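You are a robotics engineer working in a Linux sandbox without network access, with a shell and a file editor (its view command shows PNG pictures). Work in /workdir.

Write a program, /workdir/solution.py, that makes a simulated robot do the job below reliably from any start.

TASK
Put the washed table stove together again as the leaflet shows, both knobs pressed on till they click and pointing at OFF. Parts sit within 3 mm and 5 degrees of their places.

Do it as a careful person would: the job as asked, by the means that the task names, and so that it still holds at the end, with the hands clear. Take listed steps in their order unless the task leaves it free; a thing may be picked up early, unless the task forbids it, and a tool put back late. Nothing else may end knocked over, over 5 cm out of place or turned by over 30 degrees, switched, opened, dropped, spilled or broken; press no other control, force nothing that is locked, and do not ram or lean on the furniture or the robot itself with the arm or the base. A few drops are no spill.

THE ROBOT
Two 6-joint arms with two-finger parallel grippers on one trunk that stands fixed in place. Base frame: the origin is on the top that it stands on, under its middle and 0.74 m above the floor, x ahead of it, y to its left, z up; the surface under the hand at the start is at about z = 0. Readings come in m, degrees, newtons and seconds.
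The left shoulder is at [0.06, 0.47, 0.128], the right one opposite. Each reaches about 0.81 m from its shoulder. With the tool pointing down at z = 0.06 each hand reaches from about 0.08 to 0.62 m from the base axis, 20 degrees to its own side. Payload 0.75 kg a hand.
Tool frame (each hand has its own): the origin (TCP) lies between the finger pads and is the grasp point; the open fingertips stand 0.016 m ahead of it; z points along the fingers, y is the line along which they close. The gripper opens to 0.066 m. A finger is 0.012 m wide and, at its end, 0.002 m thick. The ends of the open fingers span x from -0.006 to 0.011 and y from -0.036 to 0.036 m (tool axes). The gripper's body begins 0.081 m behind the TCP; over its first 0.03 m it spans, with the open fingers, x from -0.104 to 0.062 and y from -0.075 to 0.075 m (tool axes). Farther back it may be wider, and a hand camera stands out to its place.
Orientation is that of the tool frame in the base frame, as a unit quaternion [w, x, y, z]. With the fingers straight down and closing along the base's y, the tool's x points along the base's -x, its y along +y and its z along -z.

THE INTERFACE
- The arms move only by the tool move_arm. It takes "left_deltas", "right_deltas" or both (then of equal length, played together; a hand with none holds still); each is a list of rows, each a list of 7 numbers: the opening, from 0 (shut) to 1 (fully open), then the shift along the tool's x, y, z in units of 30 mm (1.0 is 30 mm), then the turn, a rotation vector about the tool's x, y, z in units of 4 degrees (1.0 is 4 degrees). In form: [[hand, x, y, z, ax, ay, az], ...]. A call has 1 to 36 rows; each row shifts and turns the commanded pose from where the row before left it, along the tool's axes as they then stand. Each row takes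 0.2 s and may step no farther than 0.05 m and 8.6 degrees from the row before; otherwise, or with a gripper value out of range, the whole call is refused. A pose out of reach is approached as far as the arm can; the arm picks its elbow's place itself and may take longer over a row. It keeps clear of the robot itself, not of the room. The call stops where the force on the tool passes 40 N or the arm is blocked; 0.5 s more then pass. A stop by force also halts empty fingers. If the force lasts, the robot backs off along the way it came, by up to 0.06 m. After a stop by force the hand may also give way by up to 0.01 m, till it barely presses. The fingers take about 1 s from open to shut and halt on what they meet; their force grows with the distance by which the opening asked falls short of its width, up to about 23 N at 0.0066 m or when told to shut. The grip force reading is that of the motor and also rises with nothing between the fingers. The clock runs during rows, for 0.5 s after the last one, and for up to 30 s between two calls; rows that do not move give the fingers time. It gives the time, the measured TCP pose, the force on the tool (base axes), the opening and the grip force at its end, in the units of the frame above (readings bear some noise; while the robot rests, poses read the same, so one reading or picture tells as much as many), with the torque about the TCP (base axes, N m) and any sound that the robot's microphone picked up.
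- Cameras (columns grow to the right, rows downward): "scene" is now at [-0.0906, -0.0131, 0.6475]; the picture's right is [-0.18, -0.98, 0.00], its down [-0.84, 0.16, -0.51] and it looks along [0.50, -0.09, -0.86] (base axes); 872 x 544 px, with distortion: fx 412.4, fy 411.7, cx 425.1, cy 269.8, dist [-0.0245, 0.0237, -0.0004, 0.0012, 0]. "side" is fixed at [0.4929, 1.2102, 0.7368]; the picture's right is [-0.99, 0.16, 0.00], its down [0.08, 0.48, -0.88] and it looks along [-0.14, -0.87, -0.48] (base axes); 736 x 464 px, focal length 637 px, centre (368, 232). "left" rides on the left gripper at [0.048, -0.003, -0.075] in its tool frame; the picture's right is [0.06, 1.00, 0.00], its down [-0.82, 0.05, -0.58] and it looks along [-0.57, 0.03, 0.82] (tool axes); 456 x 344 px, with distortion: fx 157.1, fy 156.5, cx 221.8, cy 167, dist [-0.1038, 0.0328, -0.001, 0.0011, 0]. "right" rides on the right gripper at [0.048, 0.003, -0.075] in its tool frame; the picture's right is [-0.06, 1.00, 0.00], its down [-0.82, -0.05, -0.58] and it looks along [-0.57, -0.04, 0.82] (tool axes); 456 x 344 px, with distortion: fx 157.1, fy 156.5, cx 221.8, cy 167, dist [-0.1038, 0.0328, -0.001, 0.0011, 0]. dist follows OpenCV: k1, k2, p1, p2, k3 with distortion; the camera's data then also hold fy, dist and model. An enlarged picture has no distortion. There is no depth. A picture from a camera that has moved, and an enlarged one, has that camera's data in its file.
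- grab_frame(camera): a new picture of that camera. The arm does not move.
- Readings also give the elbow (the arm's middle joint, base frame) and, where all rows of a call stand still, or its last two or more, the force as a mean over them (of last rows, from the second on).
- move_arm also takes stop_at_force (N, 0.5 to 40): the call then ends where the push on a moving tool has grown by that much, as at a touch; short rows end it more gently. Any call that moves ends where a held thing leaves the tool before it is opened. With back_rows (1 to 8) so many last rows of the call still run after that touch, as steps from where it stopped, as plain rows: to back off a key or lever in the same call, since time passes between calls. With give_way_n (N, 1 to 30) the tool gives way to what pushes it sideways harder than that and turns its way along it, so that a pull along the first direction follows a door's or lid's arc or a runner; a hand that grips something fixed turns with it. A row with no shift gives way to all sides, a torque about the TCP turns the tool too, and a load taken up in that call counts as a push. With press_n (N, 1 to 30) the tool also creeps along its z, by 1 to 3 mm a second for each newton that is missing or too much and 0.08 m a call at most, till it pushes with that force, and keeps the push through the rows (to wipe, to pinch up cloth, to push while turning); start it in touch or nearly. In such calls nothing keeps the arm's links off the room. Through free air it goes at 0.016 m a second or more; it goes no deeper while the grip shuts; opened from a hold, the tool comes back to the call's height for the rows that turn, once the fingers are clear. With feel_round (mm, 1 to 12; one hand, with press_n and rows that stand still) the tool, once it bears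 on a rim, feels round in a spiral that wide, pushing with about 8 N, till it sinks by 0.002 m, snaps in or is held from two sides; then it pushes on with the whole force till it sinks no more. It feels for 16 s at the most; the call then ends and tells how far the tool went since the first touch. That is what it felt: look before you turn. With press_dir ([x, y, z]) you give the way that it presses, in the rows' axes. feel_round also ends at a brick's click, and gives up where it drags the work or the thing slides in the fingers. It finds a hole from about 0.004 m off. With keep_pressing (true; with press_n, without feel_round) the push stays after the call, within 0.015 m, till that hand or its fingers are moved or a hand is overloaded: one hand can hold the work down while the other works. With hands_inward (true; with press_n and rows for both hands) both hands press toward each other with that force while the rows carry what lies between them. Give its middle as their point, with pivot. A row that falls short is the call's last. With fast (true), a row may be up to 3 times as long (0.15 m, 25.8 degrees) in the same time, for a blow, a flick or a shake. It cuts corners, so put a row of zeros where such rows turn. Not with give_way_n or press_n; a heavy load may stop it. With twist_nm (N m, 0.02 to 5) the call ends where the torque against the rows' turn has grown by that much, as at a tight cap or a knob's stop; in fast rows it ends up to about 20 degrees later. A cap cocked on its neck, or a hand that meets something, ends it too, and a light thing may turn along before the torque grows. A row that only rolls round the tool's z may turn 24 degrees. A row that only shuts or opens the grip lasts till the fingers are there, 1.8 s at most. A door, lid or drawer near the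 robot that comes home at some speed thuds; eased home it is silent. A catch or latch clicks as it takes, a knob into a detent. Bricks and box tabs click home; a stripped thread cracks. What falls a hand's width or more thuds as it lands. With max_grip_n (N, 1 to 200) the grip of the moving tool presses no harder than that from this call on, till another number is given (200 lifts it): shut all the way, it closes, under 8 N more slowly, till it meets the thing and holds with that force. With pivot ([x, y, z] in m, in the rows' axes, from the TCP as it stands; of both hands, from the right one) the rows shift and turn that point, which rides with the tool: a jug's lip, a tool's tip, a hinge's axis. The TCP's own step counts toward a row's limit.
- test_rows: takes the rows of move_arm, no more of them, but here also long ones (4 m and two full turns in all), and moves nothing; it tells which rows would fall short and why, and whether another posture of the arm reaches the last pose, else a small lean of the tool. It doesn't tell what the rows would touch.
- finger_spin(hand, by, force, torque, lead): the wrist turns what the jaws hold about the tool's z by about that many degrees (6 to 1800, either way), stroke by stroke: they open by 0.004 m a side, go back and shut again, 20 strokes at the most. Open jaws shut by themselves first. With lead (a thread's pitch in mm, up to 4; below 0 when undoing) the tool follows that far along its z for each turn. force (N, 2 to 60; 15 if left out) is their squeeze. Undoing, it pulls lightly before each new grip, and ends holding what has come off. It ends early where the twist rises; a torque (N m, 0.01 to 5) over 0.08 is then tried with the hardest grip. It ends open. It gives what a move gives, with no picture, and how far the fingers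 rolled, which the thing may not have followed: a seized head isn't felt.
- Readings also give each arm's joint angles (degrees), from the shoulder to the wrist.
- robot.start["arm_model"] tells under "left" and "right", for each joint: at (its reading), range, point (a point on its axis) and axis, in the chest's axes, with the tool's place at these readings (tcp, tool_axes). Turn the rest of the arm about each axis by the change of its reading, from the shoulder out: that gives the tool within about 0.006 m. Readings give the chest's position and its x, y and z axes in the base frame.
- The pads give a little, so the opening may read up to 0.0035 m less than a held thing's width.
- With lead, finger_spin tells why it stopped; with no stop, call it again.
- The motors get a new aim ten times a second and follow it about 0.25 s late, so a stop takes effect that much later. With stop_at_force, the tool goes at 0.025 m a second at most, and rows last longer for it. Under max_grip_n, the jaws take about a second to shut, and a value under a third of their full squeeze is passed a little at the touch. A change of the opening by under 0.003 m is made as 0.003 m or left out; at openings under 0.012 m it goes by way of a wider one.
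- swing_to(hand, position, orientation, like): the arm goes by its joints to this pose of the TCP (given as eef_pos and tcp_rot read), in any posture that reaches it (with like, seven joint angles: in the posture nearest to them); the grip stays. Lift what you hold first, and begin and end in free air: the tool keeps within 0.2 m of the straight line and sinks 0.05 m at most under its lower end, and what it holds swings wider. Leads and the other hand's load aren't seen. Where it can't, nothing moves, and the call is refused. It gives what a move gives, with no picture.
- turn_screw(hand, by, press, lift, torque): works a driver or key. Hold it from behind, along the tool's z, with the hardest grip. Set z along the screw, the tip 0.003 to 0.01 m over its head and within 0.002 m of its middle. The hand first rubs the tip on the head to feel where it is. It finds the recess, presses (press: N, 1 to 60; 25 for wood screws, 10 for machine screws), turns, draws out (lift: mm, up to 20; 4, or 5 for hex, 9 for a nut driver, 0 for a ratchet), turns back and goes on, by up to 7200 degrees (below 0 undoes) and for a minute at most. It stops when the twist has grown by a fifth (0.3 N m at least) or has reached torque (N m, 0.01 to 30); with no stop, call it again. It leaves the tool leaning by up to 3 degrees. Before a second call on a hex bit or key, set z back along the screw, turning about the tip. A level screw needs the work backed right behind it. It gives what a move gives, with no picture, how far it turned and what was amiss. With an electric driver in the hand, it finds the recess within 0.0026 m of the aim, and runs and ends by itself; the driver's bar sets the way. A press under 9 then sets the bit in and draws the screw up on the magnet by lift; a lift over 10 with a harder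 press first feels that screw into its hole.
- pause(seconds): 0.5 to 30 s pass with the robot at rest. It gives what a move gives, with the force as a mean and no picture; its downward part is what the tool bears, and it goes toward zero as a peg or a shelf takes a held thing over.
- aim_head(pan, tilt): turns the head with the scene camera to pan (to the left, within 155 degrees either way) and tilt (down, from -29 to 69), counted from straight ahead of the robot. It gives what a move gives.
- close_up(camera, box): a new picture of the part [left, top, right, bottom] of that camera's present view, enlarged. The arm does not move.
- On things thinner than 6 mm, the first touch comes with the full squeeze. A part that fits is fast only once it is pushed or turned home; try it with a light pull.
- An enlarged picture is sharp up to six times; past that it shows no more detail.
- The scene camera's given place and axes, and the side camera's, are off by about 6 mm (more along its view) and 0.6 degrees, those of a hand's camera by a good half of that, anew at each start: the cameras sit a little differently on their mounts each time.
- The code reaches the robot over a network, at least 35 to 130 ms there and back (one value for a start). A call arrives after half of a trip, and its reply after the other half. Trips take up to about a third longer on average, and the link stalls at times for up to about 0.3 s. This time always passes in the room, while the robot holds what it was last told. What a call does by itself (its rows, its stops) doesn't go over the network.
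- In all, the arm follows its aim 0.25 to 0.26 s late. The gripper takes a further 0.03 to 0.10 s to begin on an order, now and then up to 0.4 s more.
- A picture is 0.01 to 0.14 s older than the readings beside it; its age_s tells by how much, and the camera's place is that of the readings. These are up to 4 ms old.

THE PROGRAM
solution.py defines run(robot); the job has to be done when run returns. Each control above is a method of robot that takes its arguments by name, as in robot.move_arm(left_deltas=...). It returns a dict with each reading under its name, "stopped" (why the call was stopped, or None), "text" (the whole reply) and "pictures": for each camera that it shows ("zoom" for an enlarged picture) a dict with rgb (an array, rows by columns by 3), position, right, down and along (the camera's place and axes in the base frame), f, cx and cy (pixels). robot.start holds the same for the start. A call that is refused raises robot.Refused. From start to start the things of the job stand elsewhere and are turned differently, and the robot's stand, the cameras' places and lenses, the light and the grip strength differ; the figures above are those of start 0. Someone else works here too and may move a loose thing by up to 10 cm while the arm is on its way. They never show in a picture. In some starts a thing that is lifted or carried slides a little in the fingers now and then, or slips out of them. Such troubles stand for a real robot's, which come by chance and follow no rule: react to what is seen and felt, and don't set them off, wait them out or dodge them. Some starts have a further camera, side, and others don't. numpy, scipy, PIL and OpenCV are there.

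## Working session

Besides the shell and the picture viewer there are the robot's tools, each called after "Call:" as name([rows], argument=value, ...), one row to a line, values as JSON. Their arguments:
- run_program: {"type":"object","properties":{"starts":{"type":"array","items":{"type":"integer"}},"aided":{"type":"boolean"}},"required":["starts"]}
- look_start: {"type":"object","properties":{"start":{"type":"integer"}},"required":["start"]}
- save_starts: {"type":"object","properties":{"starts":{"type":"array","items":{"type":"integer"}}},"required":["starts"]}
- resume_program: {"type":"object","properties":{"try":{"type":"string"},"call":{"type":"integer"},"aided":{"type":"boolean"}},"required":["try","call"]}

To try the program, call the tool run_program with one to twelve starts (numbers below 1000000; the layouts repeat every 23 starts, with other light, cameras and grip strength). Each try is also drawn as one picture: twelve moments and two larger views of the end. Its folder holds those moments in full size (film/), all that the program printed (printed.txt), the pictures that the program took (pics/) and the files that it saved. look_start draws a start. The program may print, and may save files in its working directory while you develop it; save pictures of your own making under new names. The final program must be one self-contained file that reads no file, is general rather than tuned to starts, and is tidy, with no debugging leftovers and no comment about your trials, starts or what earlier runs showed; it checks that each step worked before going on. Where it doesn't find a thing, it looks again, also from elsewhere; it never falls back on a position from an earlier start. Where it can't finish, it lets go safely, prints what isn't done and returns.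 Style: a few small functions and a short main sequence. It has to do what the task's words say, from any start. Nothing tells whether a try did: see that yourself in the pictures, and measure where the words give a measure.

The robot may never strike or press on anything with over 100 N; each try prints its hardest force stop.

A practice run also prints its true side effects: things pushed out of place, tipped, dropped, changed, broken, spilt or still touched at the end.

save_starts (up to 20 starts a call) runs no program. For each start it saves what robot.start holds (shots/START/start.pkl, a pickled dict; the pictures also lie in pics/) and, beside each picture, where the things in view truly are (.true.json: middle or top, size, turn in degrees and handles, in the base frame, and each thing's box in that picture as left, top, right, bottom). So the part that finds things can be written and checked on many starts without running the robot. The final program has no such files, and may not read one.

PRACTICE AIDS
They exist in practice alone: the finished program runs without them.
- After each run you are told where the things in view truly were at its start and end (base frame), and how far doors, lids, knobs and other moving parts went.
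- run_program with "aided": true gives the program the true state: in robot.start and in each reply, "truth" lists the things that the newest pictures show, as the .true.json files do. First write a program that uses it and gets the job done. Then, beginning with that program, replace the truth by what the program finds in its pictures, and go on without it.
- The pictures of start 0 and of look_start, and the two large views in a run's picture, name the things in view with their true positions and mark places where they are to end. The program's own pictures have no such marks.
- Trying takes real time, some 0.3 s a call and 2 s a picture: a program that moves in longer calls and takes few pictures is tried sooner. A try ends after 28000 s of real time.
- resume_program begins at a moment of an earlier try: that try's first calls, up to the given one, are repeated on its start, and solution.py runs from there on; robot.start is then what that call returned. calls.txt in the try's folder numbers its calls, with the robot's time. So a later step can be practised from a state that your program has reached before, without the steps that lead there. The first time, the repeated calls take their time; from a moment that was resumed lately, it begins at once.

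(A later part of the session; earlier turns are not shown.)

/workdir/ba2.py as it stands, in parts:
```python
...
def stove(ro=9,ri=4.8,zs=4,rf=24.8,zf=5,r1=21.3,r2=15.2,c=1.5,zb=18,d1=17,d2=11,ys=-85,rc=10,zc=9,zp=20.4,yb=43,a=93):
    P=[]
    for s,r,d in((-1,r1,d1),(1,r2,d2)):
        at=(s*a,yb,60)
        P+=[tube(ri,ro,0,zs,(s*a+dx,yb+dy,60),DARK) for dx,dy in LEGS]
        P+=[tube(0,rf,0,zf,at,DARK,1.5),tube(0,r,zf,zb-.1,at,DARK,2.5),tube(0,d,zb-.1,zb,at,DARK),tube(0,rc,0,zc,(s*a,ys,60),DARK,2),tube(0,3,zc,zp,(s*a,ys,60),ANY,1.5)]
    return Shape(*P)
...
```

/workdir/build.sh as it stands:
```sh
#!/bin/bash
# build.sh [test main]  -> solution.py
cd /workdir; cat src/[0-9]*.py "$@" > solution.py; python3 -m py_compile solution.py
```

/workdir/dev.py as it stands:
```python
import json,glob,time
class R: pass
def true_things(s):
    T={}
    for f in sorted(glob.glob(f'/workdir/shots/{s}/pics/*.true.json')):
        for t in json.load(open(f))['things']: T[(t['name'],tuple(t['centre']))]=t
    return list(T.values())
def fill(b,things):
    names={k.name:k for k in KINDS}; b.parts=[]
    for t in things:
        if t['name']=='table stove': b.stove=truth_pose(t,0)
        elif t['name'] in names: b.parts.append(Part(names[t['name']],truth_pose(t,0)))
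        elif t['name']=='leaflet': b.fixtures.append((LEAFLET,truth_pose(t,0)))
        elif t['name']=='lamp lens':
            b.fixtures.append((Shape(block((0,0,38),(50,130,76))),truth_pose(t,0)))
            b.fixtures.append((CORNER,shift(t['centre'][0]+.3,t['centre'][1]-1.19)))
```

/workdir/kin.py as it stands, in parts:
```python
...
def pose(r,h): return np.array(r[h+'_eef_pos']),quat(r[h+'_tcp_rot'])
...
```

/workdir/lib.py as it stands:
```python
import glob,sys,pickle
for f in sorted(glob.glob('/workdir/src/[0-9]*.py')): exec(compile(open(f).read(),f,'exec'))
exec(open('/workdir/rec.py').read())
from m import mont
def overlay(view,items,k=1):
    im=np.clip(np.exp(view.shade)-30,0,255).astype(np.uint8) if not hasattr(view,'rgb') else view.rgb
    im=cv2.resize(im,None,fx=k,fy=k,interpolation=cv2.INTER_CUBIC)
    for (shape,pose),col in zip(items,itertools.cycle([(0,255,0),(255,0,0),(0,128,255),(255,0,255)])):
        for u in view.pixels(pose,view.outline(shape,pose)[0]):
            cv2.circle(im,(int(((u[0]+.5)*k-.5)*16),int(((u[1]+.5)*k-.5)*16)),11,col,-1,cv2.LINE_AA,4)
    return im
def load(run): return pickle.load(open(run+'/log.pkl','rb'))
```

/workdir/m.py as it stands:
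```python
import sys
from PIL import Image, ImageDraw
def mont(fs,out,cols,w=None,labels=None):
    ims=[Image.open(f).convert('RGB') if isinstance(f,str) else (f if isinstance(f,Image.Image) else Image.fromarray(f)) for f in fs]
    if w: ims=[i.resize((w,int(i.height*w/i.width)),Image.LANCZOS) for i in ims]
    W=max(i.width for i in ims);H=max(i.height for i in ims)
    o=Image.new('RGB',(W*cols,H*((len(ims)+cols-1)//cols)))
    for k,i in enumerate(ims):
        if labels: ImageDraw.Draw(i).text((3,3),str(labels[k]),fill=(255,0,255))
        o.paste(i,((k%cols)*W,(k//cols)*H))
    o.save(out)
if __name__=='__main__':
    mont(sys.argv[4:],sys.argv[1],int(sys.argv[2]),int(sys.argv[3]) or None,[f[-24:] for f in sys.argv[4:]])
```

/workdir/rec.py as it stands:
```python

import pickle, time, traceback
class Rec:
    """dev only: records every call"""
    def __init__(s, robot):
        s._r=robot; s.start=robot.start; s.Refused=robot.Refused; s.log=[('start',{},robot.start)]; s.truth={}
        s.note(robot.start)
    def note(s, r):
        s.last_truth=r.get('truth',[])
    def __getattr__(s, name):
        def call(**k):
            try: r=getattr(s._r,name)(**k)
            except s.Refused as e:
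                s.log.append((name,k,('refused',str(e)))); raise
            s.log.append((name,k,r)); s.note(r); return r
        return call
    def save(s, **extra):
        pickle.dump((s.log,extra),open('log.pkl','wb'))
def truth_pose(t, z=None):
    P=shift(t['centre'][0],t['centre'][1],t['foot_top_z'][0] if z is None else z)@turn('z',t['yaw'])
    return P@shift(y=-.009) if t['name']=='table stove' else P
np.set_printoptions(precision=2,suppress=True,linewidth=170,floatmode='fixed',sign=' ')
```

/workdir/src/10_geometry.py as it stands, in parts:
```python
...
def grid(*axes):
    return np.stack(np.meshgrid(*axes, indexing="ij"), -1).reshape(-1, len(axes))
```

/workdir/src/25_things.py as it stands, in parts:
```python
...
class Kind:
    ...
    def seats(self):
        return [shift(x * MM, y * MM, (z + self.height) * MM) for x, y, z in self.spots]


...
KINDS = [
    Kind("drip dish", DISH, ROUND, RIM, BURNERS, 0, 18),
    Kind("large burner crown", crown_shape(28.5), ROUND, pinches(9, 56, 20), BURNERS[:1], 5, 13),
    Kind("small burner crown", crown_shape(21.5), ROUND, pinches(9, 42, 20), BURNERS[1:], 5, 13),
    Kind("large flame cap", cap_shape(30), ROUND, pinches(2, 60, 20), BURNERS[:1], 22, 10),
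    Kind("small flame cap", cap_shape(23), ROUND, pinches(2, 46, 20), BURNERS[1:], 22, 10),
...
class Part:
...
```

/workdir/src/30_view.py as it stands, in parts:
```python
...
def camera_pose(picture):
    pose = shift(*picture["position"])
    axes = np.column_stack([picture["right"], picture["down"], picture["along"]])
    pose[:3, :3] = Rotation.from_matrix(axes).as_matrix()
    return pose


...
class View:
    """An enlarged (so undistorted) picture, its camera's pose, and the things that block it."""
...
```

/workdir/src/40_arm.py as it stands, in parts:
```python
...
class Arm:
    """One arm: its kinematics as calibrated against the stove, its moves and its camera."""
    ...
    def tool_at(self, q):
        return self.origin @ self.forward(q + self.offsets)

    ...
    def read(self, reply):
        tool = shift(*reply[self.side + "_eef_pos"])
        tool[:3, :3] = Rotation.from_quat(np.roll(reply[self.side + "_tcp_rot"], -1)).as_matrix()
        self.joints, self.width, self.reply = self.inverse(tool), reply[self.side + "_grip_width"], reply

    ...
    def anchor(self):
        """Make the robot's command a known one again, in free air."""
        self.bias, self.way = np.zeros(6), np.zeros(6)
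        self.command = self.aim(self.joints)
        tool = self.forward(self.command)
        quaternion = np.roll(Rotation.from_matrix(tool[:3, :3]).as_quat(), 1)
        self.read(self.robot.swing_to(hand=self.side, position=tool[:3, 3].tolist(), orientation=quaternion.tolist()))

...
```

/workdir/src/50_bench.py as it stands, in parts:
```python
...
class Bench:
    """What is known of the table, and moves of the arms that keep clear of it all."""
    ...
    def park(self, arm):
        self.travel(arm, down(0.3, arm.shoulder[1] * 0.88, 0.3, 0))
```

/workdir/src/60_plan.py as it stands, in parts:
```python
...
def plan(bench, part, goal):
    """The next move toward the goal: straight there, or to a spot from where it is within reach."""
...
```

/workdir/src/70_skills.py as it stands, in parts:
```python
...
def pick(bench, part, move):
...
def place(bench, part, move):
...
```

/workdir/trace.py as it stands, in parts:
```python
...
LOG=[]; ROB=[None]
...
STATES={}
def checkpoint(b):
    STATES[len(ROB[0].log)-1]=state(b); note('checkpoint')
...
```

Call:
run_program(starts=[2], aided=true)

```text
start 2: the program ran to its end; ended at 375 s after 220 calls; force stops 0; side effects: none; picture: runs/009_start2/film.png
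truly, at the start (base frame, m): table stove middle [0.308, -0.048, 0.04], turned -91.0 degrees; drip dish middle [-0.005, 0.147, 0.007], turned -40.0 degrees; large burner crown middle [0.204, 0.411, 0.011], turned 138.0 degrees; large flame cap middle [0.396, 0.41, 0.005], turned -176.0 degrees; pan stand middle [0.381, 0.261, 0.025], turned -95.0 degrees; knob bezel middle [0.183, 0.266, 0.004], turned -114.0 degrees; drip dish middle [0.173, -0.328, 0.007], turned 94.0 degrees; small burner crown middle [0.481, -0.427, 0.011], turned -7.0 degrees; small flame cap middle [0.329, -0.527, 0.005], turned -68.0 degrees; pan stand middle [0.367, -0.335, 0.025], turned -176.0 degrees; knob bezel middle [0.548, -0.273, 0.004], turned 173.0 degrees; stove knob middle [0.534, 0.307, 0.014], turned 78.0 degrees; stove knob middle [0.552, -0.444, 0.014], turned -11.0 degrees; leaflet middle [0.59, -0.003, 0.133], turned -93.0 degrees
truly, at the end (base frame, m): table stove middle [0.308, -0.048, 0.04], turned -91.0 degrees; drip dish middle [0.339, 0.044, 0.067], turned 26.0 degrees; large burner crown middle [0.339, 0.044, 0.081], turned 104.0 degrees; large flame cap middle [0.339, 0.044, 0.092], turned 133.0 degrees; pan stand middle [0.349, 0.345, 0.025], turned -96.0 degrees; knob bezel middle [0.183, 0.266, 0.004], turned -114.0 degrees; drip dish middle [0.335, -0.142, 0.067], turned 130.0 degrees; small burner crown middle [0.336, -0.141, 0.081], turned 30.0 degrees; small flame cap middle [0.336, -0.141, 0.092], turned -16.0 degrees; pan stand middle [0.336, -0.141, 0.085], turned -91.0 degrees; knob bezel middle [0.548, -0.273, 0.004], turned 173.0 degrees; stove knob middle [0.534, 0.307, 0.014], turned 78.0 degrees; stove knob middle [0.552, -0.444, 0.014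], turned -11.0 degrees; thumb nut middle [0.249, 0.515, 0.009], turned -90.0 degrees; lamp lens middle [0.419, 0.555, 0.038], turned -90.0 degrees; thumb nut middle [0.189, 0.515, 0.009], turned -90.0 degrees
60] ==== small flame cap right 0.6742643727623995 True
[164]   fit small flame cap 0.96 47 [ 2.50  6.13  1.11  0.46 -0.22  0.00] at [ 335.62 -527.02    1.11] -68.0
[166]   fit small flame cap 0.92 45 [-0.22 -0.14  0.26  0.57 -0.27 -0.00] at [ 335.41 -526.87    1.37] -68.0
[172]   fit small flame cap 0.78 38 [ 0.07 -0.10 -0.04  0.16 -0.22 -0.00] at [ 332.25 -527.39   29.08] -68.1
[173] width 0.0451
[176]   fit small flame cap 0.57 28 [-0.75 -1.24  1.05  1.43 -1.53 -0.00] at [ 342.16 -140.44  118.19] -16.2
[176]   fit stove 0.90 265 [-0.22  0.00  0.87  0.01  0.07 -0.08] at [299.01 -47.62   0.87] -91.1
[178]   fit small flame cap 0.73 36 [-0.39 -0.35  0.39  0.01 -1.28  0.00] at [ 340.06 -141.89   99.00] -16.2
[178]   fit stove 0.87 227 [ 0.15  0.30  0.72 -0.00  0.08 -0.05] at [299.29 -48.00   0.72] -91.1
[183] down [ 0.40 -0.58 -6.71 -0.08 -0.22  0.23]
[186]   fit small flame cap 0.80 39 [ 0.89  1.33  5.47  1.05 -0.36 -0.00] at [ 341.60 -140.54   87.47] -16.0
[186] rest [ 0.89  1.33  5.47  1.05 -0.36 -0.00]
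[188] checkpoint
[188] ==== pan stand right 0.36282486555541155 True
[192]   fit pan stand 0.89 400 [-5.44  0.84  1.41 -0.19 -0.00 -0.04] at [ 372.48 -335.46    1.41] -176.0
[194]   fit pan stand 0.91 313 [ 0.05  0.10  0.02  0.05  0.03  0.01] at [ 372.44 -335.56    1.43] -176.0
[200]   fit pan stand 0.78 250 [-0.10 -0.59 -0.24 -0.14  0.26  0.11] at [ 368.49 -336.67   20.38] -176.0
[201] width 0.0066
[204]   fit pan stand 0.83 266 [-0.12 -0.07 -0.28 -0.04  0.12  0.01] at [ 342.55 -138.35   87.81] -90.7
[204]   fit stove 0.92 159 [ 0.10  0.51  0.35 -0.02  0.05  0.02] at [299.51 -47.95   0.35] -91.0
[206]   fit pan stand 0.83 263 [ 0.01  0.11  0.21  0.14 -0.03 -0.00] at [ 341.67 -141.47   73.75] -91.0
[206]   fit stove 0.95 123 [ 0.01  0.52  0.44  0.08  0.05  0.10] at [299.52 -47.86   0.44] -90.9
[211] down [-0.65 -0.27 -2.40  0.12  0.06 -0.18]
[214]   fit pan stand 0.84 374 [-0.96  0.86  0.42  0.06 -0.07  0.28] at [ 341.25 -140.64   60.42] -90.7
[214] rest [-0.96  0.86  0.42  0.06 -0.07  0.28]
[216] ==== pan stand left 0.5049823193134207 True
[220]   fit pan stand 0.17 68 [-12.31   9.58   0.69  -0.17  -0.71  -0.04] at [ 391.62  272.43    0.69] -95.0
Traceback (most recent call last):
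  File "solution.py", line 978, in run
    pick(b,p,m); note('width',m.arm.width); place(b,p,m); p.seat=s
    ~~~~^^^^^^^
  File "solution.py", line 852, in pick
    raise Trouble(f"the {part.kind.name} is not where it was")
<run_path>.Trouble: the pan stand is not where it was
```

```bash
cd /workdir; head -95 runs/009_start2/printed.txt | cut -c1-150; ls runs/009_start2 | head -80 | tr '\n' ' '
```

```text
['drip dish', 'large burner crown', 'large flame cap', 'pan stand', 'knob bezel', 'drip dish', 'small burner crown', 'small flame cap', 'pan stand', '
[4]   fit other 0.65 100 [ 0.34 -1.05 -0.27  0.29  0.18  0.08] at [ 298.26  410.15  299.97] -180.0
[6]   fit stove 0.84 594 [ 3.23 -7.96  2.95 -0.70 -1.02  0.74] at [290.99 -50.93   2.95] -90.3
[6]   fit stove 0.84 595 [-0.00 -0.01  0.00 -0.00 -0.00 -0.00] at [299.00 -47.84   0.00] -91.0
[8]   fit stove 0.87 487 [-0.05 -0.19 -0.22 -0.14 -0.05  0.04] at [298.81 -47.79  -0.22] -91.0
[8]   fit stove 0.87 487 [ 0.00  0.00 -0.01 -0.00  0.00  0.00] at [299.00 -47.84  -0.01] -91.0
[10]   fit stove 0.85 443 [-0.47  0.30  0.07 -0.00  0.11 -0.02] at [299.31 -47.38   0.07] -91.0
[10]   fit stove 0.85 444 [-0.00 -0.00 -0.00 -0.00  0.00  0.00] at [299.00 -47.84  -0.00] -91.0
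[10] [-0.15  0.04  0.15  1.15  0.39  0.30] [ 4.96 -1.65 -0.02 -0.00  0.00 -0.26]
[15]   fit other 0.66 108 [-1.65  0.56  4.55 -0.07  0.07 -0.13] at [ 302.57 -413.25  297.65] -179.9
[17]   fit stove 0.84 571 [-4.62  3.12  1.12  2.77 -0.31  1.41] at [302.20 -43.28   1.12] -89.6
[17]   fit stove 0.84 571 [-0.00  0.01 -0.00  0.01  0.00  0.00] at [299.01 -47.84  -0.00] -91.0
[19]   fit stove 0.88 492 [ 0.58  0.03 -0.28 -0.10  0.07  0.05] at [299.02 -48.42  -0.28] -91.0
[19]   fit stove 0.88 492 [ 0.00 -0.00 -0.00 -0.00 -0.00  0.00] at [299.00 -47.84  -0.00] -91.0
[21]   fit stove 0.94 485 [ 0.25  0.75 -0.24  0.07 -0.13 -0.04] at [299.75 -48.11  -0.24] -91.0
[21]   fit stove 0.94 486 [-0.01  0.01 -0.02  0.00  0.01  0.00] at [299.01 -47.83  -0.02] -91.0
[21] [-0.91 -0.17  0.20  2.51  1.02  0.65] [ 8.68 -2.91  0.10  0.01  0.01  0.20]
[22] checkpoint
[22] ==== drip dish right 1.8422045970116687 True
[26]   fit drip dish 0.89 280 [-1.10 -6.84  0.30 -0.26 -0.02  0.00] at [ 179.90 -328.62    0.30] 94.0
[28]   fit drip dish 0.87 252 [-0.02  0.25  0.17  0.03 -0.04  0.00] at [ 179.65 -328.66    0.47] 94.0
[34]   fit drip dish 0.82 199 [ 1.50 -2.80  0.57  0.49 -0.68  0.00] at [ 179.40 -326.54   37.64] 94.2
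[35] width 0.0018
[38]   fit drip dish 0.73 178 [-0.06  0.01  0.04 -0.03  0.13  0.00] at [ 342.72 -140.89   98.37] 134.2
[38]   fit stove 0.87 191 [ 0.01  1.32  0.11  0.36 -0.16 -0.02] at [300.32 -47.87   0.11] -91.0
[40]   fit drip dish 0.77 187 [ 0.02  0.05 -0.06  0.05 -0.02  0.00] at [ 342.13 -140.95   88.06] 133.9
[40]   fit stove 0.85 212 [ 0.08  1.60  0.13  0.41 -0.21 -0.05] at [300.60 -47.95   0.13] -91.1
[45] down [ 0.31  0.85 -0.41  0.17  0.39  0.14]
[48]   fit drip dish 0.79 250 [-0.04 -0.49  0.85 -0.29 -0.11  0.00] at [ 340.75 -141.27   60.85] 134.0
[48] rest [-0.04 -0.49  0.85 -0.29 -0.11  0.00]
[50] ==== drip dish left 1.8477358386178282 True
[54]   fit drip dish 0.88 287 [ 4.76  3.87  0.27 -0.33  0.08  0.00] at [   1.13  146.91    0.27] -40.0
[56]   fit drip dish 0.85 247 [ 0.42  0.11 -0.12  0.13 -0.04  0.00] at [   1.52  146.72    0.15] -40.0
[62]   fit drip dish 0.83 199 [-3.33  0.12  1.55 -0.73 -1.12  0.00] at [   0.59  151.53   36.61] -39.8
[63] width 0.0018
[66]   fit drip dish 0.72 171 [ 0.14 -0.18 -0.22  0.00  0.09  0.00] at [ 343.01   44.71  100.67] 29.1
[66]   fit stove 0.70 111 [-0.18 -0.65  0.23 -0.23 -0.02  0.04] at [298.35 -47.65   0.23] -91.0
[68]   fit drip dish 0.75 180 [-0.11  0.24  0.02 -0.11 -0.09 -0.00] at [ 344.70   41.51   89.67] 28.7
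[68]   fit stove 0.61 97 [-0.27 -0.42  0.21 -0.20  0.08 -0.03] at [298.59 -47.57   0.21] -91.0
[72] down [-0.79  1.69 -3.36 -0.34 -0.45 -0.19]
[75]   fit drip dish 0.77 237 [-0.12 -0.46 -0.34 -0.29  0.16  0.00] at [ 343.73   43.93   59.66] 29.0
[75] rest [-0.12 -0.46 -0.34 -0.29  0.16  0.00]
[77] checkpoint
[77] ==== large burner crown left 0.6472236721862678 True
[81]   fit large burner crown 0.65 113 [-3.75 -1.89  1.15 -0.00  0.24 -0.00] at [ 208.05  409.89    1.15] 138.0
[83]   fit large burner crown 0.71 123 [ 0.12  0.00 -0.36  0.01 -0.09 -0.00] at [ 207.96  409.97    0.79] 138.0
[89]   fit large burner crown 0.66 115 [ 0.32 -0.32 -0.11  0.11 -0.18  0.00] at [ 204.45  411.71   29.94] 138.1
[90] width 0.0549
[93]   fit large burner crown 0.66 114 [-0.25 -0.17 -0.70 -0.54  0.31 -0.00] at [ 344.67   42.38  102.58] 104.0
[93]   fit stove 0.83 234 [ 0.43 -0.52  0.40  0.05 -0.09 -0.05] at [298.47 -48.26   0.40] -91.0
[95]   fit large burner crown 0.55 92 [-0.95 -0.03 -0.35 -0.51  4.42 -0.00] at [ 344.74   43.66   85.96] 103.9
[95]   fit stove 0.83 190 [ 0.56  0.19  0.17  0.30 -0.09 -0.05] at [299.18 -48.41   0.17] -91.1
[100] down [-0.28 -0.06 -5.67 -0.17 -0.52 -0.08]
[103]   fit large burner crown 0.70 119 [-0.68 -0.08  6.56  0.33 -0.18 -0.00] at [ 343.86   43.75   71.56] 104.0
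[103] rest [-0.68 -0.08  6.56  0.33 -0.18 -0.00]
[105] checkpoint
[105] ==== small burner crown right 0.4885656456016911 True
[109]   fit small burner crown 0.79 118 [ 5.71 -0.00  3.80 -0.02 -0.57  0.00] at [ 486.66 -427.70    3.80] -7.0
[111]   fit small burner crown 0.80 117 [-0.40  0.19 -0.44 -0.08  0.11  0.00] at [ 486.29 -427.46    3.35] -7.0
[117]   fit small burner crown 0.51 73 [ 0.78  0.74 -0.92  1.16 -4.64  0.00] at [ 484.33 -427.15   31.40] -6.8
[118] width 0.0407
[121]   fit small burner crown 0.54 74 [ 0.35  0.00 -0.31  0.20 -1.20  0.00] at [ 341.04 -139.42  100.39] 29.4
[121]   fit stove 0.86 178 [-0.17  0.27  0.73  0.10  0.01 -0.02] at [299.27 -47.68   0.73] -91.0
[123]   fit small burner crown 0.57 81 [-0.19  0.40 -0.55  1.22  1.13 -0.00] at [ 341.48 -142.69   87.37] 28.9
[123]   fit stove 0.85 121 [-0.21  0.43  0.65  0.20  0.06 -0.04] at [299.44 -47.64   0.65] -91.0
[127] down [ 0.15 -0.10 -5.21  0.02 -0.36  0.30]
[130]   fit small burner crown 0.69 100 [ 0.39  0.33  6.89  0.13  0.36 -0.00] at [ 340.55 -141.10   71.89] 29.0
[130] rest [ 0.39  0.33  6.89  0.13  0.36 -0.00]
[132] checkpoint
[132] ==== large flame cap left 0.9638639600778892 True
[136]   fit large flame cap 0.97 56 [-4.80  1.83 -0.28 -0.01 -0.05  0.00] at [400.92 408.51  -0.28] -176.0
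[138]   fit large flame cap 0.95 55 [ 0.22 -0.17  0.01  0.13  0.27 -0.00] at [400.69 408.66  -0.26] -176.0
[144]   fit large flame cap 0.93 54 [-0.09 -0.62  0.14 -0.00  0.46 -0.00] at [ 397.14  410.83   25.41] -175.8
[145] width 0.0587
[148]   fit large flame cap 0.86 50 [-0.28  0.26  0.12 -0.82 -2.34 -0.00] at [ 346.85   44.55  112.45] 134.3
[148]   fit stove 0.84 222 [ 0.57  0.38  0.22  0.15 -0.17  0.00] at [299.37 -48.42   0.22] -91.0
[150]   fit large flame cap 0.83 48 [ 0.22 -0.04  0.55 -0.10 -0.99 -0.00] at [ 344.29   45.21   99.20] 134.3
[150]   fit stove 0.81 195 [ 0.13  0.16 -0.11  0.09  0.06  0.01] at [299.16 -47.97  -0.11] -91.0
[155] down [-1.36  0.38 -5.81  0.07 -0.66  0.08]
[158]   fit large flame cap 0.81 47 [-1.80 -0.08  5.19 -0.69 -3.37 -0.00] at [ 344.93   43.15   87.19] 134.0
[158] rest [-1.80 -0.08  5.19 -0.69 -3.37 -0.00]
[160] checkpoint
[160] ==== small flame cap right 0.6742643727623995 True
[164]   fit small flame cap 0.96 47 [ 2.50  6.13  1.11  0.46 -0.22  0.00] at [ 335.62 -527.02    1.11] -68.0
[166]   fit small flame cap 0.92 45 [-0.22 -0.14  0.26  0.57 -0.27 -0.00] at [ 335.41 -526.87    1.37] -68.0
[172]   fit small flame cap 0.78 38 [ 0.07 -0.10 -0.04  0.16 -0.22 -0.00] at [ 332.25 -527.39   29.08] -68.1
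[173] width 0.0451
[176]   fit small flame cap 0.57 28 [-0.75 -1.24  1.05  1.43 -1.53 -0.00] at [ 342.16 -140.44  118.19] -16.2
[176]   fit stove 0.90 265 [-0.22  0.00  0.87  0.01  0.07 -0.08] at [299.01 -47.62   0.87] -91.1
[178]   fit small flame cap 0.73 36 [-0.39 -0.35  0.39  0.01 -1.28  0.00] at [ 340.06 -141.89   99.00] -16.2
[178]   fit stove 0.87 227 [ 0.15  0.30  0.72 -0.00  0.08 -0.05] at [299.29 -48.00   0.72] -91.1
[183] down [ 0.40 -0.58 -6.71 -0.08 -0.22  0.23]
[186]   fit small flame cap 0.80 39 [ 0.89  1.33  5.47  1.05 -0.36 -0.00] at [ 341.60 -140.54   87.47] -16.0
[186] rest [ 0.89  1.33  5.47  1.05 -0.36 -0.00]
[188] checkpoint
calls.txt film film.png log.pkl o0004.jpg o0006.jpg o0008.jpg o0010.jpg o0015.jpg o0017.jpg o0019.jpg o0021.jpg o0026.jpg o0028.jpg o0034.jpg o0038.jpg o0040.jpg o0048.jpg o0054.jpg o0056.jpg o0062.jpg o0066.jpg o0068.jpg o0075.jpg o0081.jpg o0083.jpg o0089.jpg o0093.jpg o0095.jpg o0103.jpg o0109.jpg o0111.jpg o0117.jpg o0121.jpg o0123.jpg o0130.jpg o0136.jpg o0138.jpg o0144.jpg o0148.jpg o0150.jpg o0158.jpg o0164.jpg o0166.jpg o0172.jpg o0176.jpg o0178.jpg o0186.jpg o0192.jpg o0194.jpg o0200.jpg o0204.jpg o0206.jpg o0214.jpg o0220.jpg pics printed.txt solution.py 
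```

View /workdir/runs/009_start2/film.png

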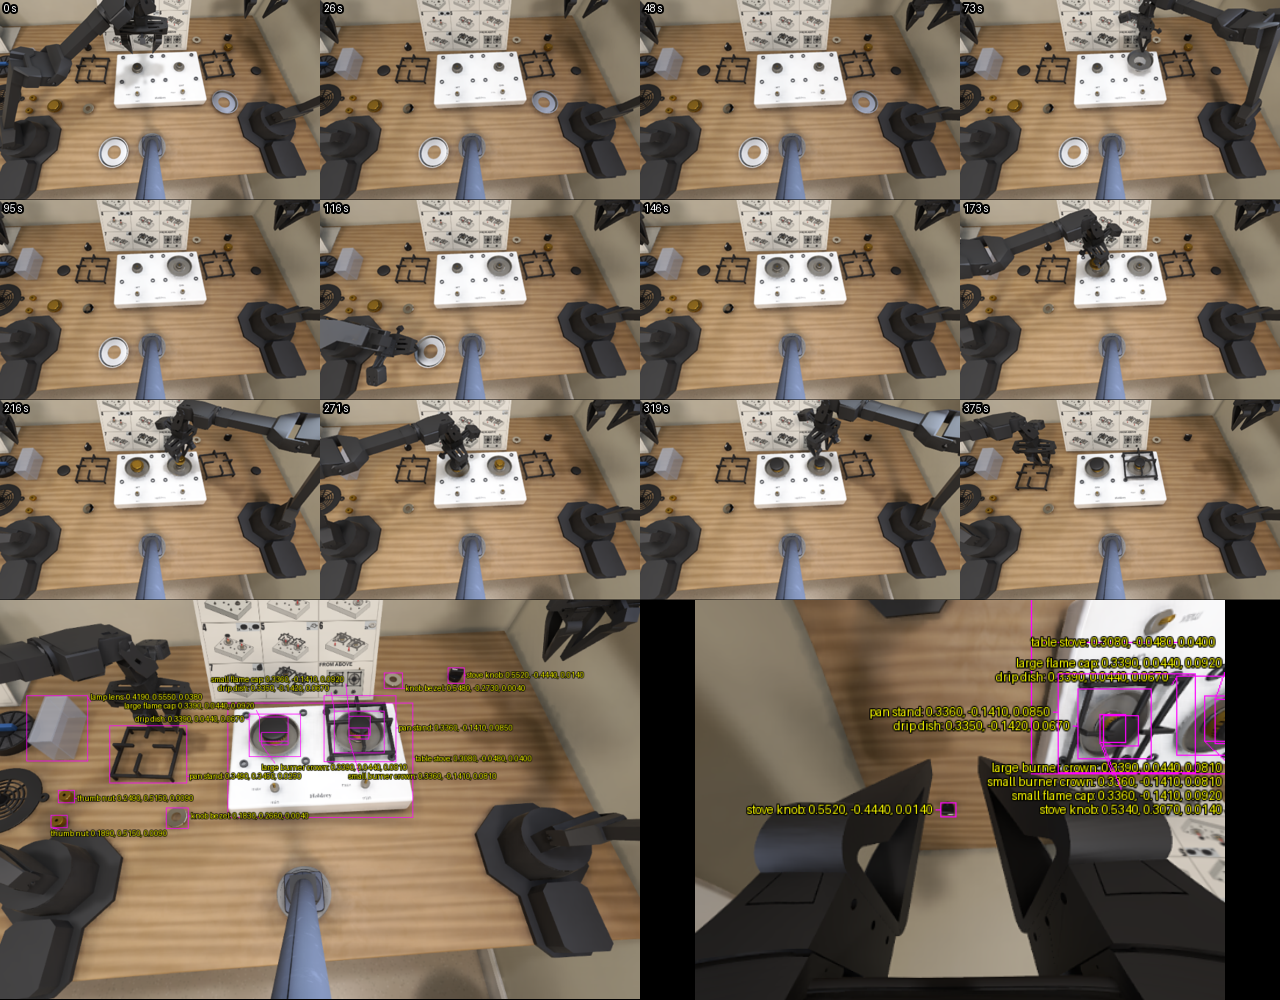

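```bash
cd /workdir; R=runs/009_start2; python3 m.py v/a.png 3 608 $R/o0083.jpg $R/o0089.jpg $R/o0095.jpg $R/o0103.jpg $R/o0111.jpg $R/o0117.jpg $R/o0150.jpg $R/o0176.jpg $R/o0206.jpg
```

```text
(no output)
```

View /workdir/v/a.png

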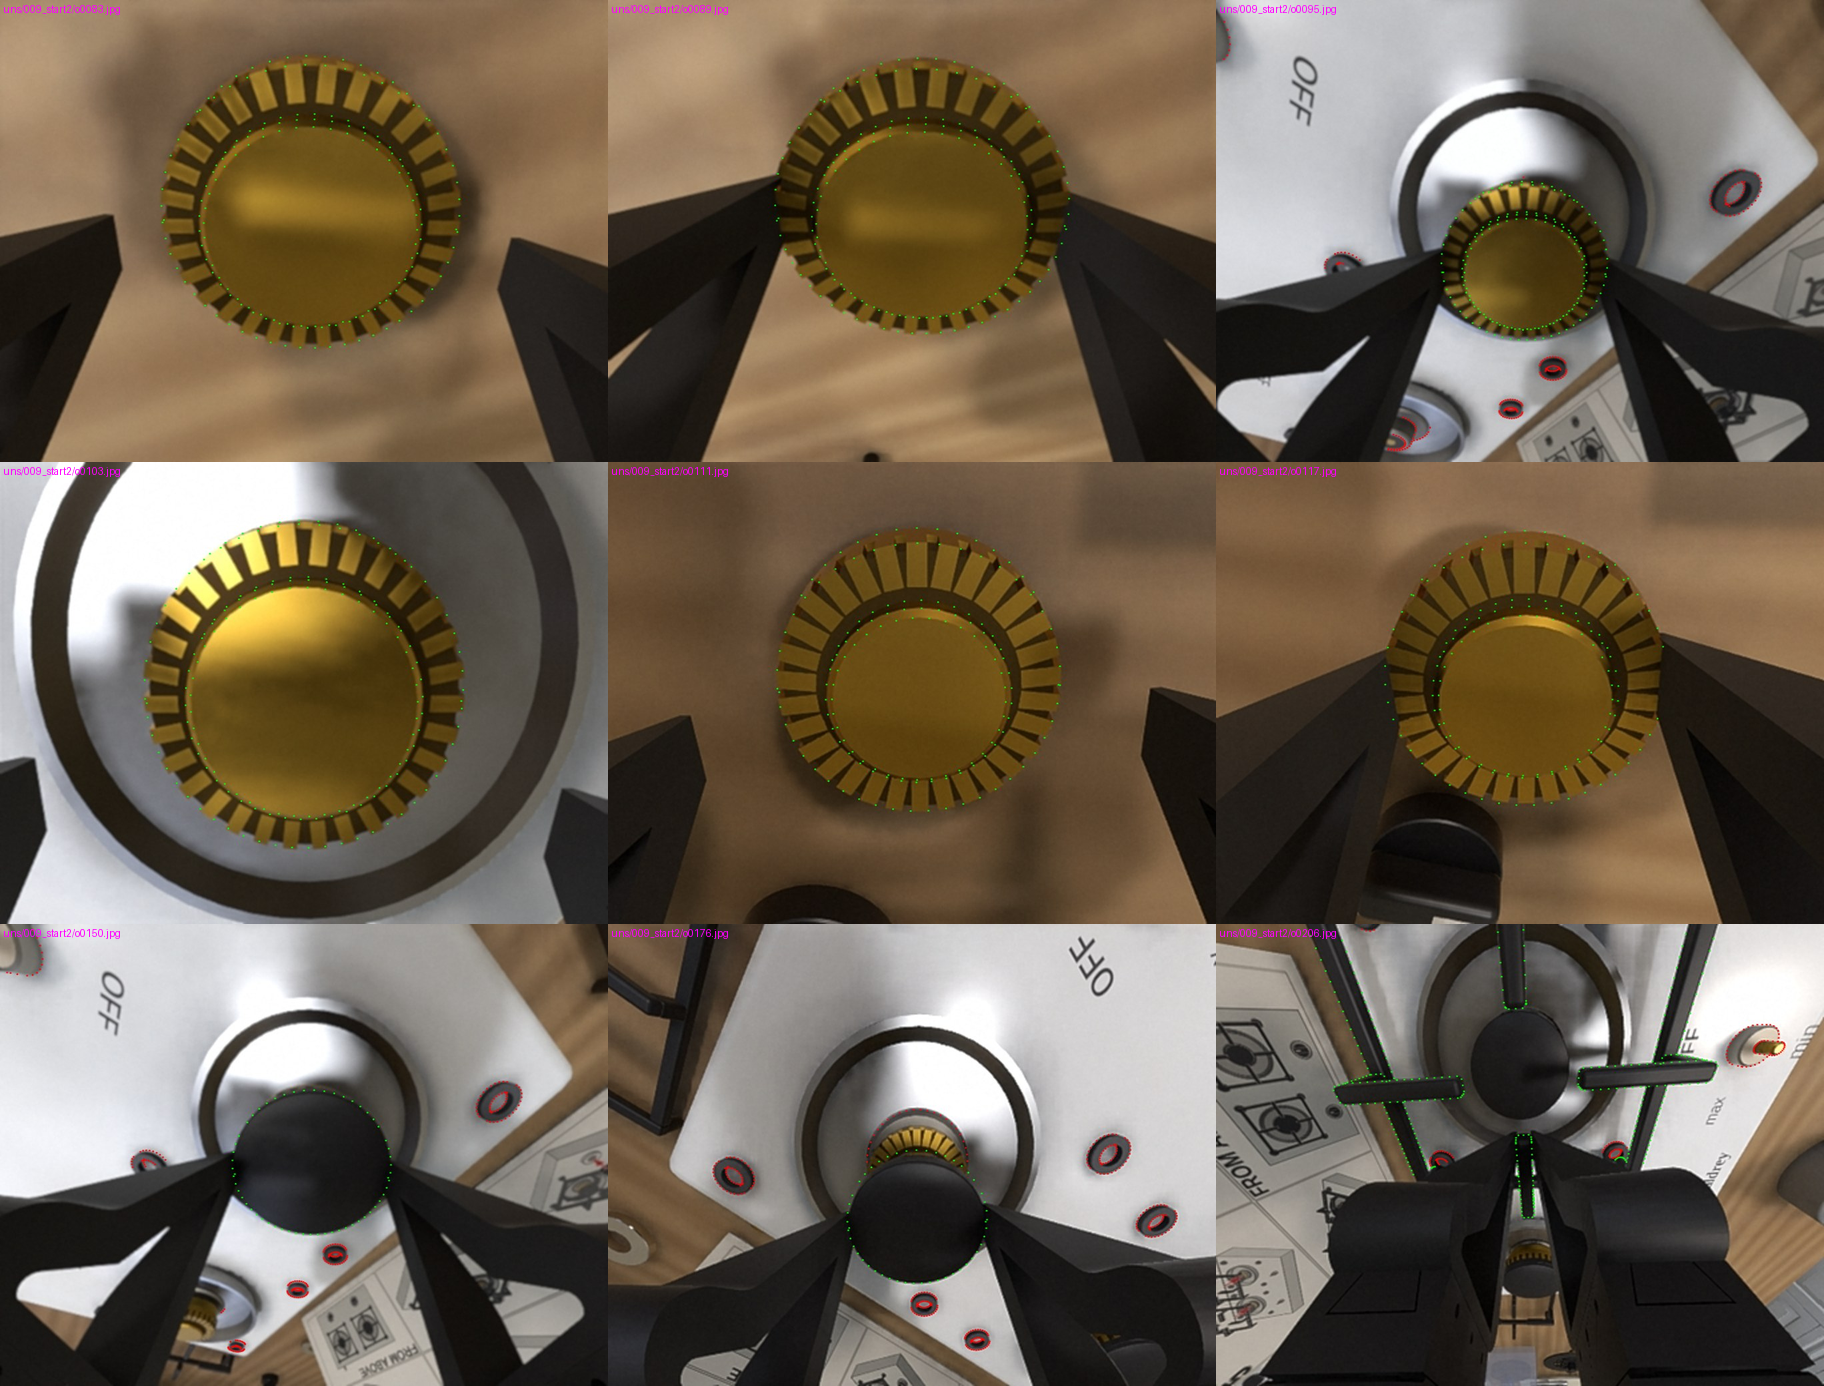

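```bash
cd /workdir; python3 - <<'E'
p='src/25_things.py'; s=open(p).read()
s=s.replace("BURNERS[:1], 5, 13","BURNERS[:1], 10, 9").replace("BURNERS[1:], 5, 13","BURNERS[1:], 10, 9").replace("22, 10)","27, 6)")
open(p,'w').write(s)
E
cat >> trace.py <<'E'
TRACK=[]
_follow=Arm.follow
def follow(self,path,free=True):
    q0,b0,w0=self.joints,self.bias,self.way
    try: _follow(self,path,free)
    finally:
        TRACK.append(dict(n=len(ROB[0].log)-1,side=self.side,q0=q0,goal=path[-1],q=self.joints,cmd=self.command,bias=b0,way0=w0,way=self.way,free=free,load=self.load and self.load.kind.name,path=np.array(path)))
        if VERBOSE: note('    move',len(path),(self.tool-self.tool_at(path[-1]))[:3,3]*1000,self.joints-path[-1],self.way.astype(int))
Arm.follow=follow; VERBOSE=False
def restore(b,st,arms_only=False):
    b.stove=st['stove']; b.parts=[Part(KINDS[k],p,s) for k,p,s in st['parts']]
    for a,d in zip(b.arms,st['arms']):
        for k,v in d.items():
            if k=='load': a.load=None if v is None else b.parts[v]
            elif not arms_only or k in('offsets','origin','sightings','mount'): setattr(a,k,v)
def pristine(robot,s):
    """on resume robot.start lacks pictures"""
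    robot.start=dict(robot.start); robot.start['pictures']=pickle.load(open(f'/workdir/shots/{s}/start.pkl','rb'))['pictures']
E
cat > t5.py <<'E'
exec(open('/workdir/dev.py').read())
VERBOSE=True
def run(robot):
    robot=ROB[0]=Rec(robot); pristine(robot,2)
    try:
        b=Bench(robot); fill(b,true_things(2))
        restore(b,pickle.load(open('/workdir/runs/009_start2/log.pkl','rb'))[1]['states'][188],True)
        for p in b.parts:
            if p.kind.name=='pan stand' and p.pose[1,3]<0: p.pose=p.seat=b.stove@p.kind.seats()[1]
        for arm in b.arms: arm.anchor()
        for kind in KINDS[-2:]:
            parts=[p for p in b.parts if p.kind is kind]; seats=[b.stove@x for x in kind.seats()]
            parts.sort(key=lambda p:p.pose[1,3]); seats.sort(key=lambda s:s[1,3])
            for p,s in zip(parts,seats):
                checkpoint(b)
                m=plan(b,p,s); note('====',kind.name,m.arm.side,m.cost,m.final)
                pick(b,p,m); note('width',m.arm.width); place(b,p,m); p.seat=s
                b.park(m.arm)
    except Exception: traceback.print_exc(file=sys.stdout)
    finally: robot.save(fits=LOG,states=STATES,track=TRACK)
E
./build.sh rec.py trace.py t5.py; sed -n 212,220p runs/009_start2/calls.txt | cut -c1-100
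```

```text
212 360.6 s move_arm
213 363.2 s move_arm
214 363.3 s close_up
215 365.0 s move_arm
216 369.0 s move_arm
217 370.9 s move_arm
218 373.8 s move_arm
219 375.3 s move_arm
220 375.4 s close_up
```

Call:
resume_program(try="runs/009_start2", call=216, aided=true)

```text
start 2: the program ran to its end; ended at 379 s after 6 calls; force stops 0; side effects: none; picture: runs/010_start2/film.png
truly, at the start (base frame, m): table stove middle [0.308, -0.048, 0.04], turned -91.0 degrees; drip dish middle [-0.005, 0.147, 0.007], turned -40.0 degrees; large burner crown middle [0.204, 0.411, 0.011], turned 138.0 degrees; large flame cap middle [0.396, 0.41, 0.005], turned -176.0 degrees; pan stand middle [0.381, 0.261, 0.025], turned -95.0 degrees; knob bezel middle [0.183, 0.266, 0.004], turned -114.0 degrees; drip dish middle [0.173, -0.328, 0.007], turned 94.0 degrees; small burner crown middle [0.481, -0.427, 0.011], turned -7.0 degrees; small flame cap middle [0.329, -0.527, 0.005], turned -68.0 degrees; pan stand middle [0.367, -0.335, 0.025], turned -176.0 degrees; knob bezel middle [0.548, -0.273, 0.004], turned 173.0 degrees; stove knob middle [0.534, 0.307, 0.014], turned 78.0 degrees; stove knob middle [0.552, -0.444, 0.014], turned -11.0 degrees; leaflet middle [0.59, -0.003, 0.133], turned -93.0 degrees
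truly, at the end (base frame, m): table stove middle [0.308, -0.048, 0.04], turned -91.0 degrees; drip dish middle [0.339, 0.044, 0.067], turned 26.0 degrees; large burner crown middle [0.339, 0.044, 0.081], turned 104.0 degrees; large flame cap middle [0.339, 0.044, 0.092], turned 133.0 degrees; pan stand middle [0.381, 0.261, 0.025], turned -95.0 degrees; knob bezel middle [0.183, 0.266, 0.004], turned -114.0 degrees; drip dish middle [0.335, -0.142, 0.067], turned 130.0 degrees; small burner crown middle [0.336, -0.141, 0.081], turned 30.0 degrees; small flame cap middle [0.336, -0.141, 0.092], turned -16.0 degrees; pan stand middle [0.336, -0.141, 0.085], turned -91.0 degrees; knob bezel middle [0.464, -0.305, 0.004], turned 174.0 degrees; stove knob middle [0.534, 0.307, 0.014], turned 78.0 degrees; stove knob middle [0.552, -0.444, 0.014], turned -11.0 degrees; leaflet middle [0.59, -0.003, 0.133], turned -93.0 degrees; thumb nut middle [0.249, 0.515, 0.009], turned -90.0 degrees; lamp lens middle [0.419, 0.555, 0.038], turned -90.0 degrees
[2] checkpoint
[2] ==== knob bezel right 2.269117876736794 True
[4]     move 16 [-0.81 -0.96 -2.65] [-0.08  0.27  0.03 -0.04  0.27 -0.39] [-1  1 -1  1 -1  1]
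[5]     move 4 [ 1.10  0.36  0.78] [ 0.10 -0.10  0.01 -0.22 -0.36  0.62] [ 1  1  1  1 -1 -1]
[6]   fit knob bezel 0.07 8 [12.38 26.16  0.35 -0.04 -0.18  0.00] at [ 532.52 -297.45    0.35] 173.0
Traceback (most recent call last):
  File "solution.py", line 998, in run
    pick(b,p,m); note('width',m.arm.width); place(b,p,m); p.seat=s
    ~~~~^^^^^^^
  File "solution.py", line 852, in pick
    raise Trouble(f"the {part.kind.name} is not where it was")
<run_path>.Trouble: the knob bezel is not where it was
```

```bash
cd /workdir; cat > a16.py <<'E'
from lib import *
exec(open('dev.py').read())
names={k.name:i for i,k in enumerate(KINDS)}
im=np.full((700,1100,3),255,np.uint8)
f=lambda x,y:(int(520-y*700),int(560-x*700))
P=[]
for s in range(20):
    for t in true_things(s):
        x,y=t['centre'][:2]
        if t['name'] in names:
            P.append((x,y)); col=[(128,128,128),(200,150,0),(200,150,0),(0,0,0),(0,0,0),(0,0,255),(0,180,0),(255,0,0)][names[t['name']]]
            cv2.circle(im,f(x,y),int(t['size'][0]*350),col,1)
    st=pickle.load(open(f'shots/{s}/start.pkl','rb'))
    print(s,np.round(st['left_eef_pos'],2),np.round(st['right_eef_pos'],2),st['head pan, tilt'],np.round(st['pictures']['scene']['position'],2),round(st['pictures']['scene']['f']))
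for y in(.47,-.47): cv2.circle(im,f(.06,y),78,(255,0,255),2)
cv2.circle(im,f(0,0),30,(255,0,255),2)
P=np.array(P); print(P.min(0),P.max(0))
mont([im],'v/a.png',1)
E
python3 a16.py
```

```text
0 [ 0.30  0.47  0.33] [ 0.30 -0.36  0.34] [-10.6, 59.2] [-0.09 -0.01  0.65] 412
1 [ 0.35  0.04  0.24] [ 0.36 -0.22  0.24] [1.9, 57.9] [-0.09  0.00  0.65] 449
2 [ 0.29  0.01  0.24] [ 0.40 -0.40  0.26] [-4.1, 64.2] [-0.10 -0.00  0.64] 430
3 [ 0.29  0.02  0.24] [ 0.38 -0.32  0.24] [-5.5, 67.0] [-0.10 -0.01  0.64] 353
4 [ 0.40  0.47  0.20] [ 0.29 -0.31  0.36] [-3.4, 66.1] [-0.10 -0.00  0.64] 451
5 [ 0.40  0.47  0.26] [ 0.32 -0.35  0.27] [-2.1, 57.4] [-0.09 -0.00  0.65] 447
6 [ 0.40  0.47  0.29] [ 0.32 -0.45  0.29] [-20.4, 64.0] [-0.10 -0.02  0.64] 373
7 [ 0.30  0.47  0.32] [ 0.27 -0.38  0.32] [1.3, 56.2] [-0.09  0.00  0.65] 333
8 [ 0.39  0.47  0.20] [ 0.31 -0.43  0.36] [-8.4, 55.7] [-0.09 -0.01  0.65] 453
9 [ 0.40  0.47  0.30] [ 0.37 -0.48  0.31] [-3.7, 64.8] [-0.10 -0.00  0.64] 396
10 [ 0.40  0.47  0.29] [ 0.26 -0.36  0.29] [-7.5, 58.5] [-0.09 -0.01  0.65] 462
11 [ 0.40  0.47  0.30] [ 0.30 -0.43  0.30] [-5.7, 60.0] [-0.09 -0.01  0.65] 415
12 [ 0.29  0.02  0.24] [ 0.30 -0.30  0.27] [3.8, 56.5] [-0.09  0.00  0.65] 459
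13 [ 0.35  0.05  0.24] [ 0.32 -0.26  0.24] [-6.4, 57.8] [-0.09 -0.01  0.65] 390
14 [ 0.30  0.47  0.32] [ 0.33 -0.43  0.33] [-24.9, 59.3] [-0.10 -0.03  0.65] 417
15 [ 0.35  0.05  0.24] [ 0.28 -0.21  0.32] [-6.5, 62.7] [-0.09 -0.01  0.64] 440
16 [ 0.40  0.47  0.26] [ 0.31 -0.39  0.27] [-13.3, 56.4] [-0.09 -0.02  0.65] 447
17 [ 0.35  0.04  0.24] [ 0.32 -0.27  0.24] [-3.1, 61.1] [-0.09 -0.00  0.65] 395
18 [ 0.40  0.47  0.20] [ 0.26 -0.33  0.37] [-0.7, 59.8] [-0.09 -0.00  0.65] 446
19 [ 0.33  0.11  0.24] [ 0.31 -0.17  0.24] [8.1, 63.3] [-0.10  0.01  0.64] 458
[-0.01 -0.71] [ 0.69  0.52]
```

View /workdir/v/a.png

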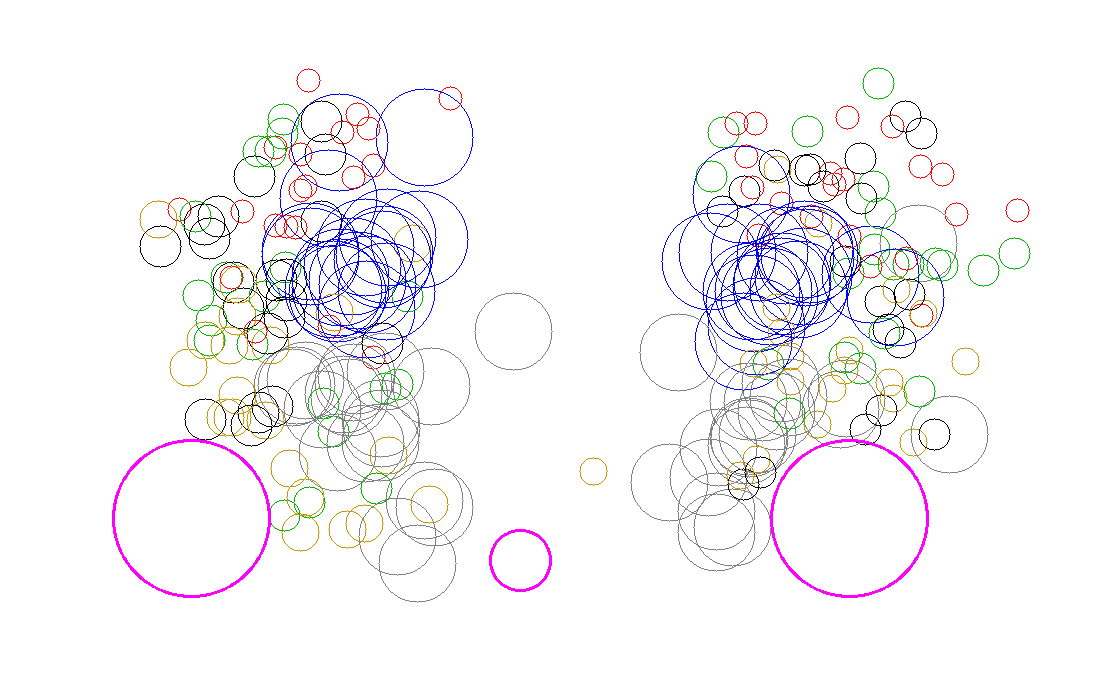

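```bash
cd /workdir; cat > src/80_survey.py <<'E'
# ---------------------------------------------------------------- the survey

def head_view(robot, pan, tilt=58):
    """The head camera's whole picture at twice its size, pieced together from enlarged quarters."""
    robot.aim_head(pan=pan, tilt=tilt)
    height, width = robot.start["pictures"]["scene"]["rgb"].shape[:2]
    size = np.array([width, height]) * 0.52
    tiles = [robot.close_up(camera="scene", box=[int(v) for v in (*corner, *(corner + size))])["pictures"]["zoom"]
             for corner in grid([0, width - size[0]], [0, height - size[1]])]
    whole = dict(tiles[0], rgb=np.zeros((int(height / 0.52), int(width / 0.52), 3), np.uint8))
    for tile in tiles:
        scale = whole["f"] / tile["f"]
        move = np.array([[scale, 0, whole["cx"] - scale * tile["cx"]], [0, scale, whole["cy"] - scale * tile["cy"]]])
        cv2.warpAffine(tile["rgb"], move, whole["rgb"].shape[1::-1], whole["rgb"], borderMode=cv2.BORDER_TRANSPARENT)
    return View(whole, camera_pose(whole))


E
cat > t6.py <<'E'
exec(open('/workdir/dev.py').read())
def run(robot):
    robot=ROB[0]=Rec(robot); V=[]
    try:
        b=Bench(robot)
        for arm in b.arms: arm.anchor(); b.park(arm)
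        for pan in (24,-28):
            v=head_view(robot,pan); V.append((dict(rgb=v.rgb,f=v.focal,cx=v.centre[0],cy=v.centre[1]),v.pose))
    except Exception: traceback.print_exc(file=sys.stdout)
    finally: robot.save(views=V,joints=[a.joints for a in b.arms],track=TRACK)
E
./build.sh rec.py trace.py t6.py
```

```text
(no output)
```

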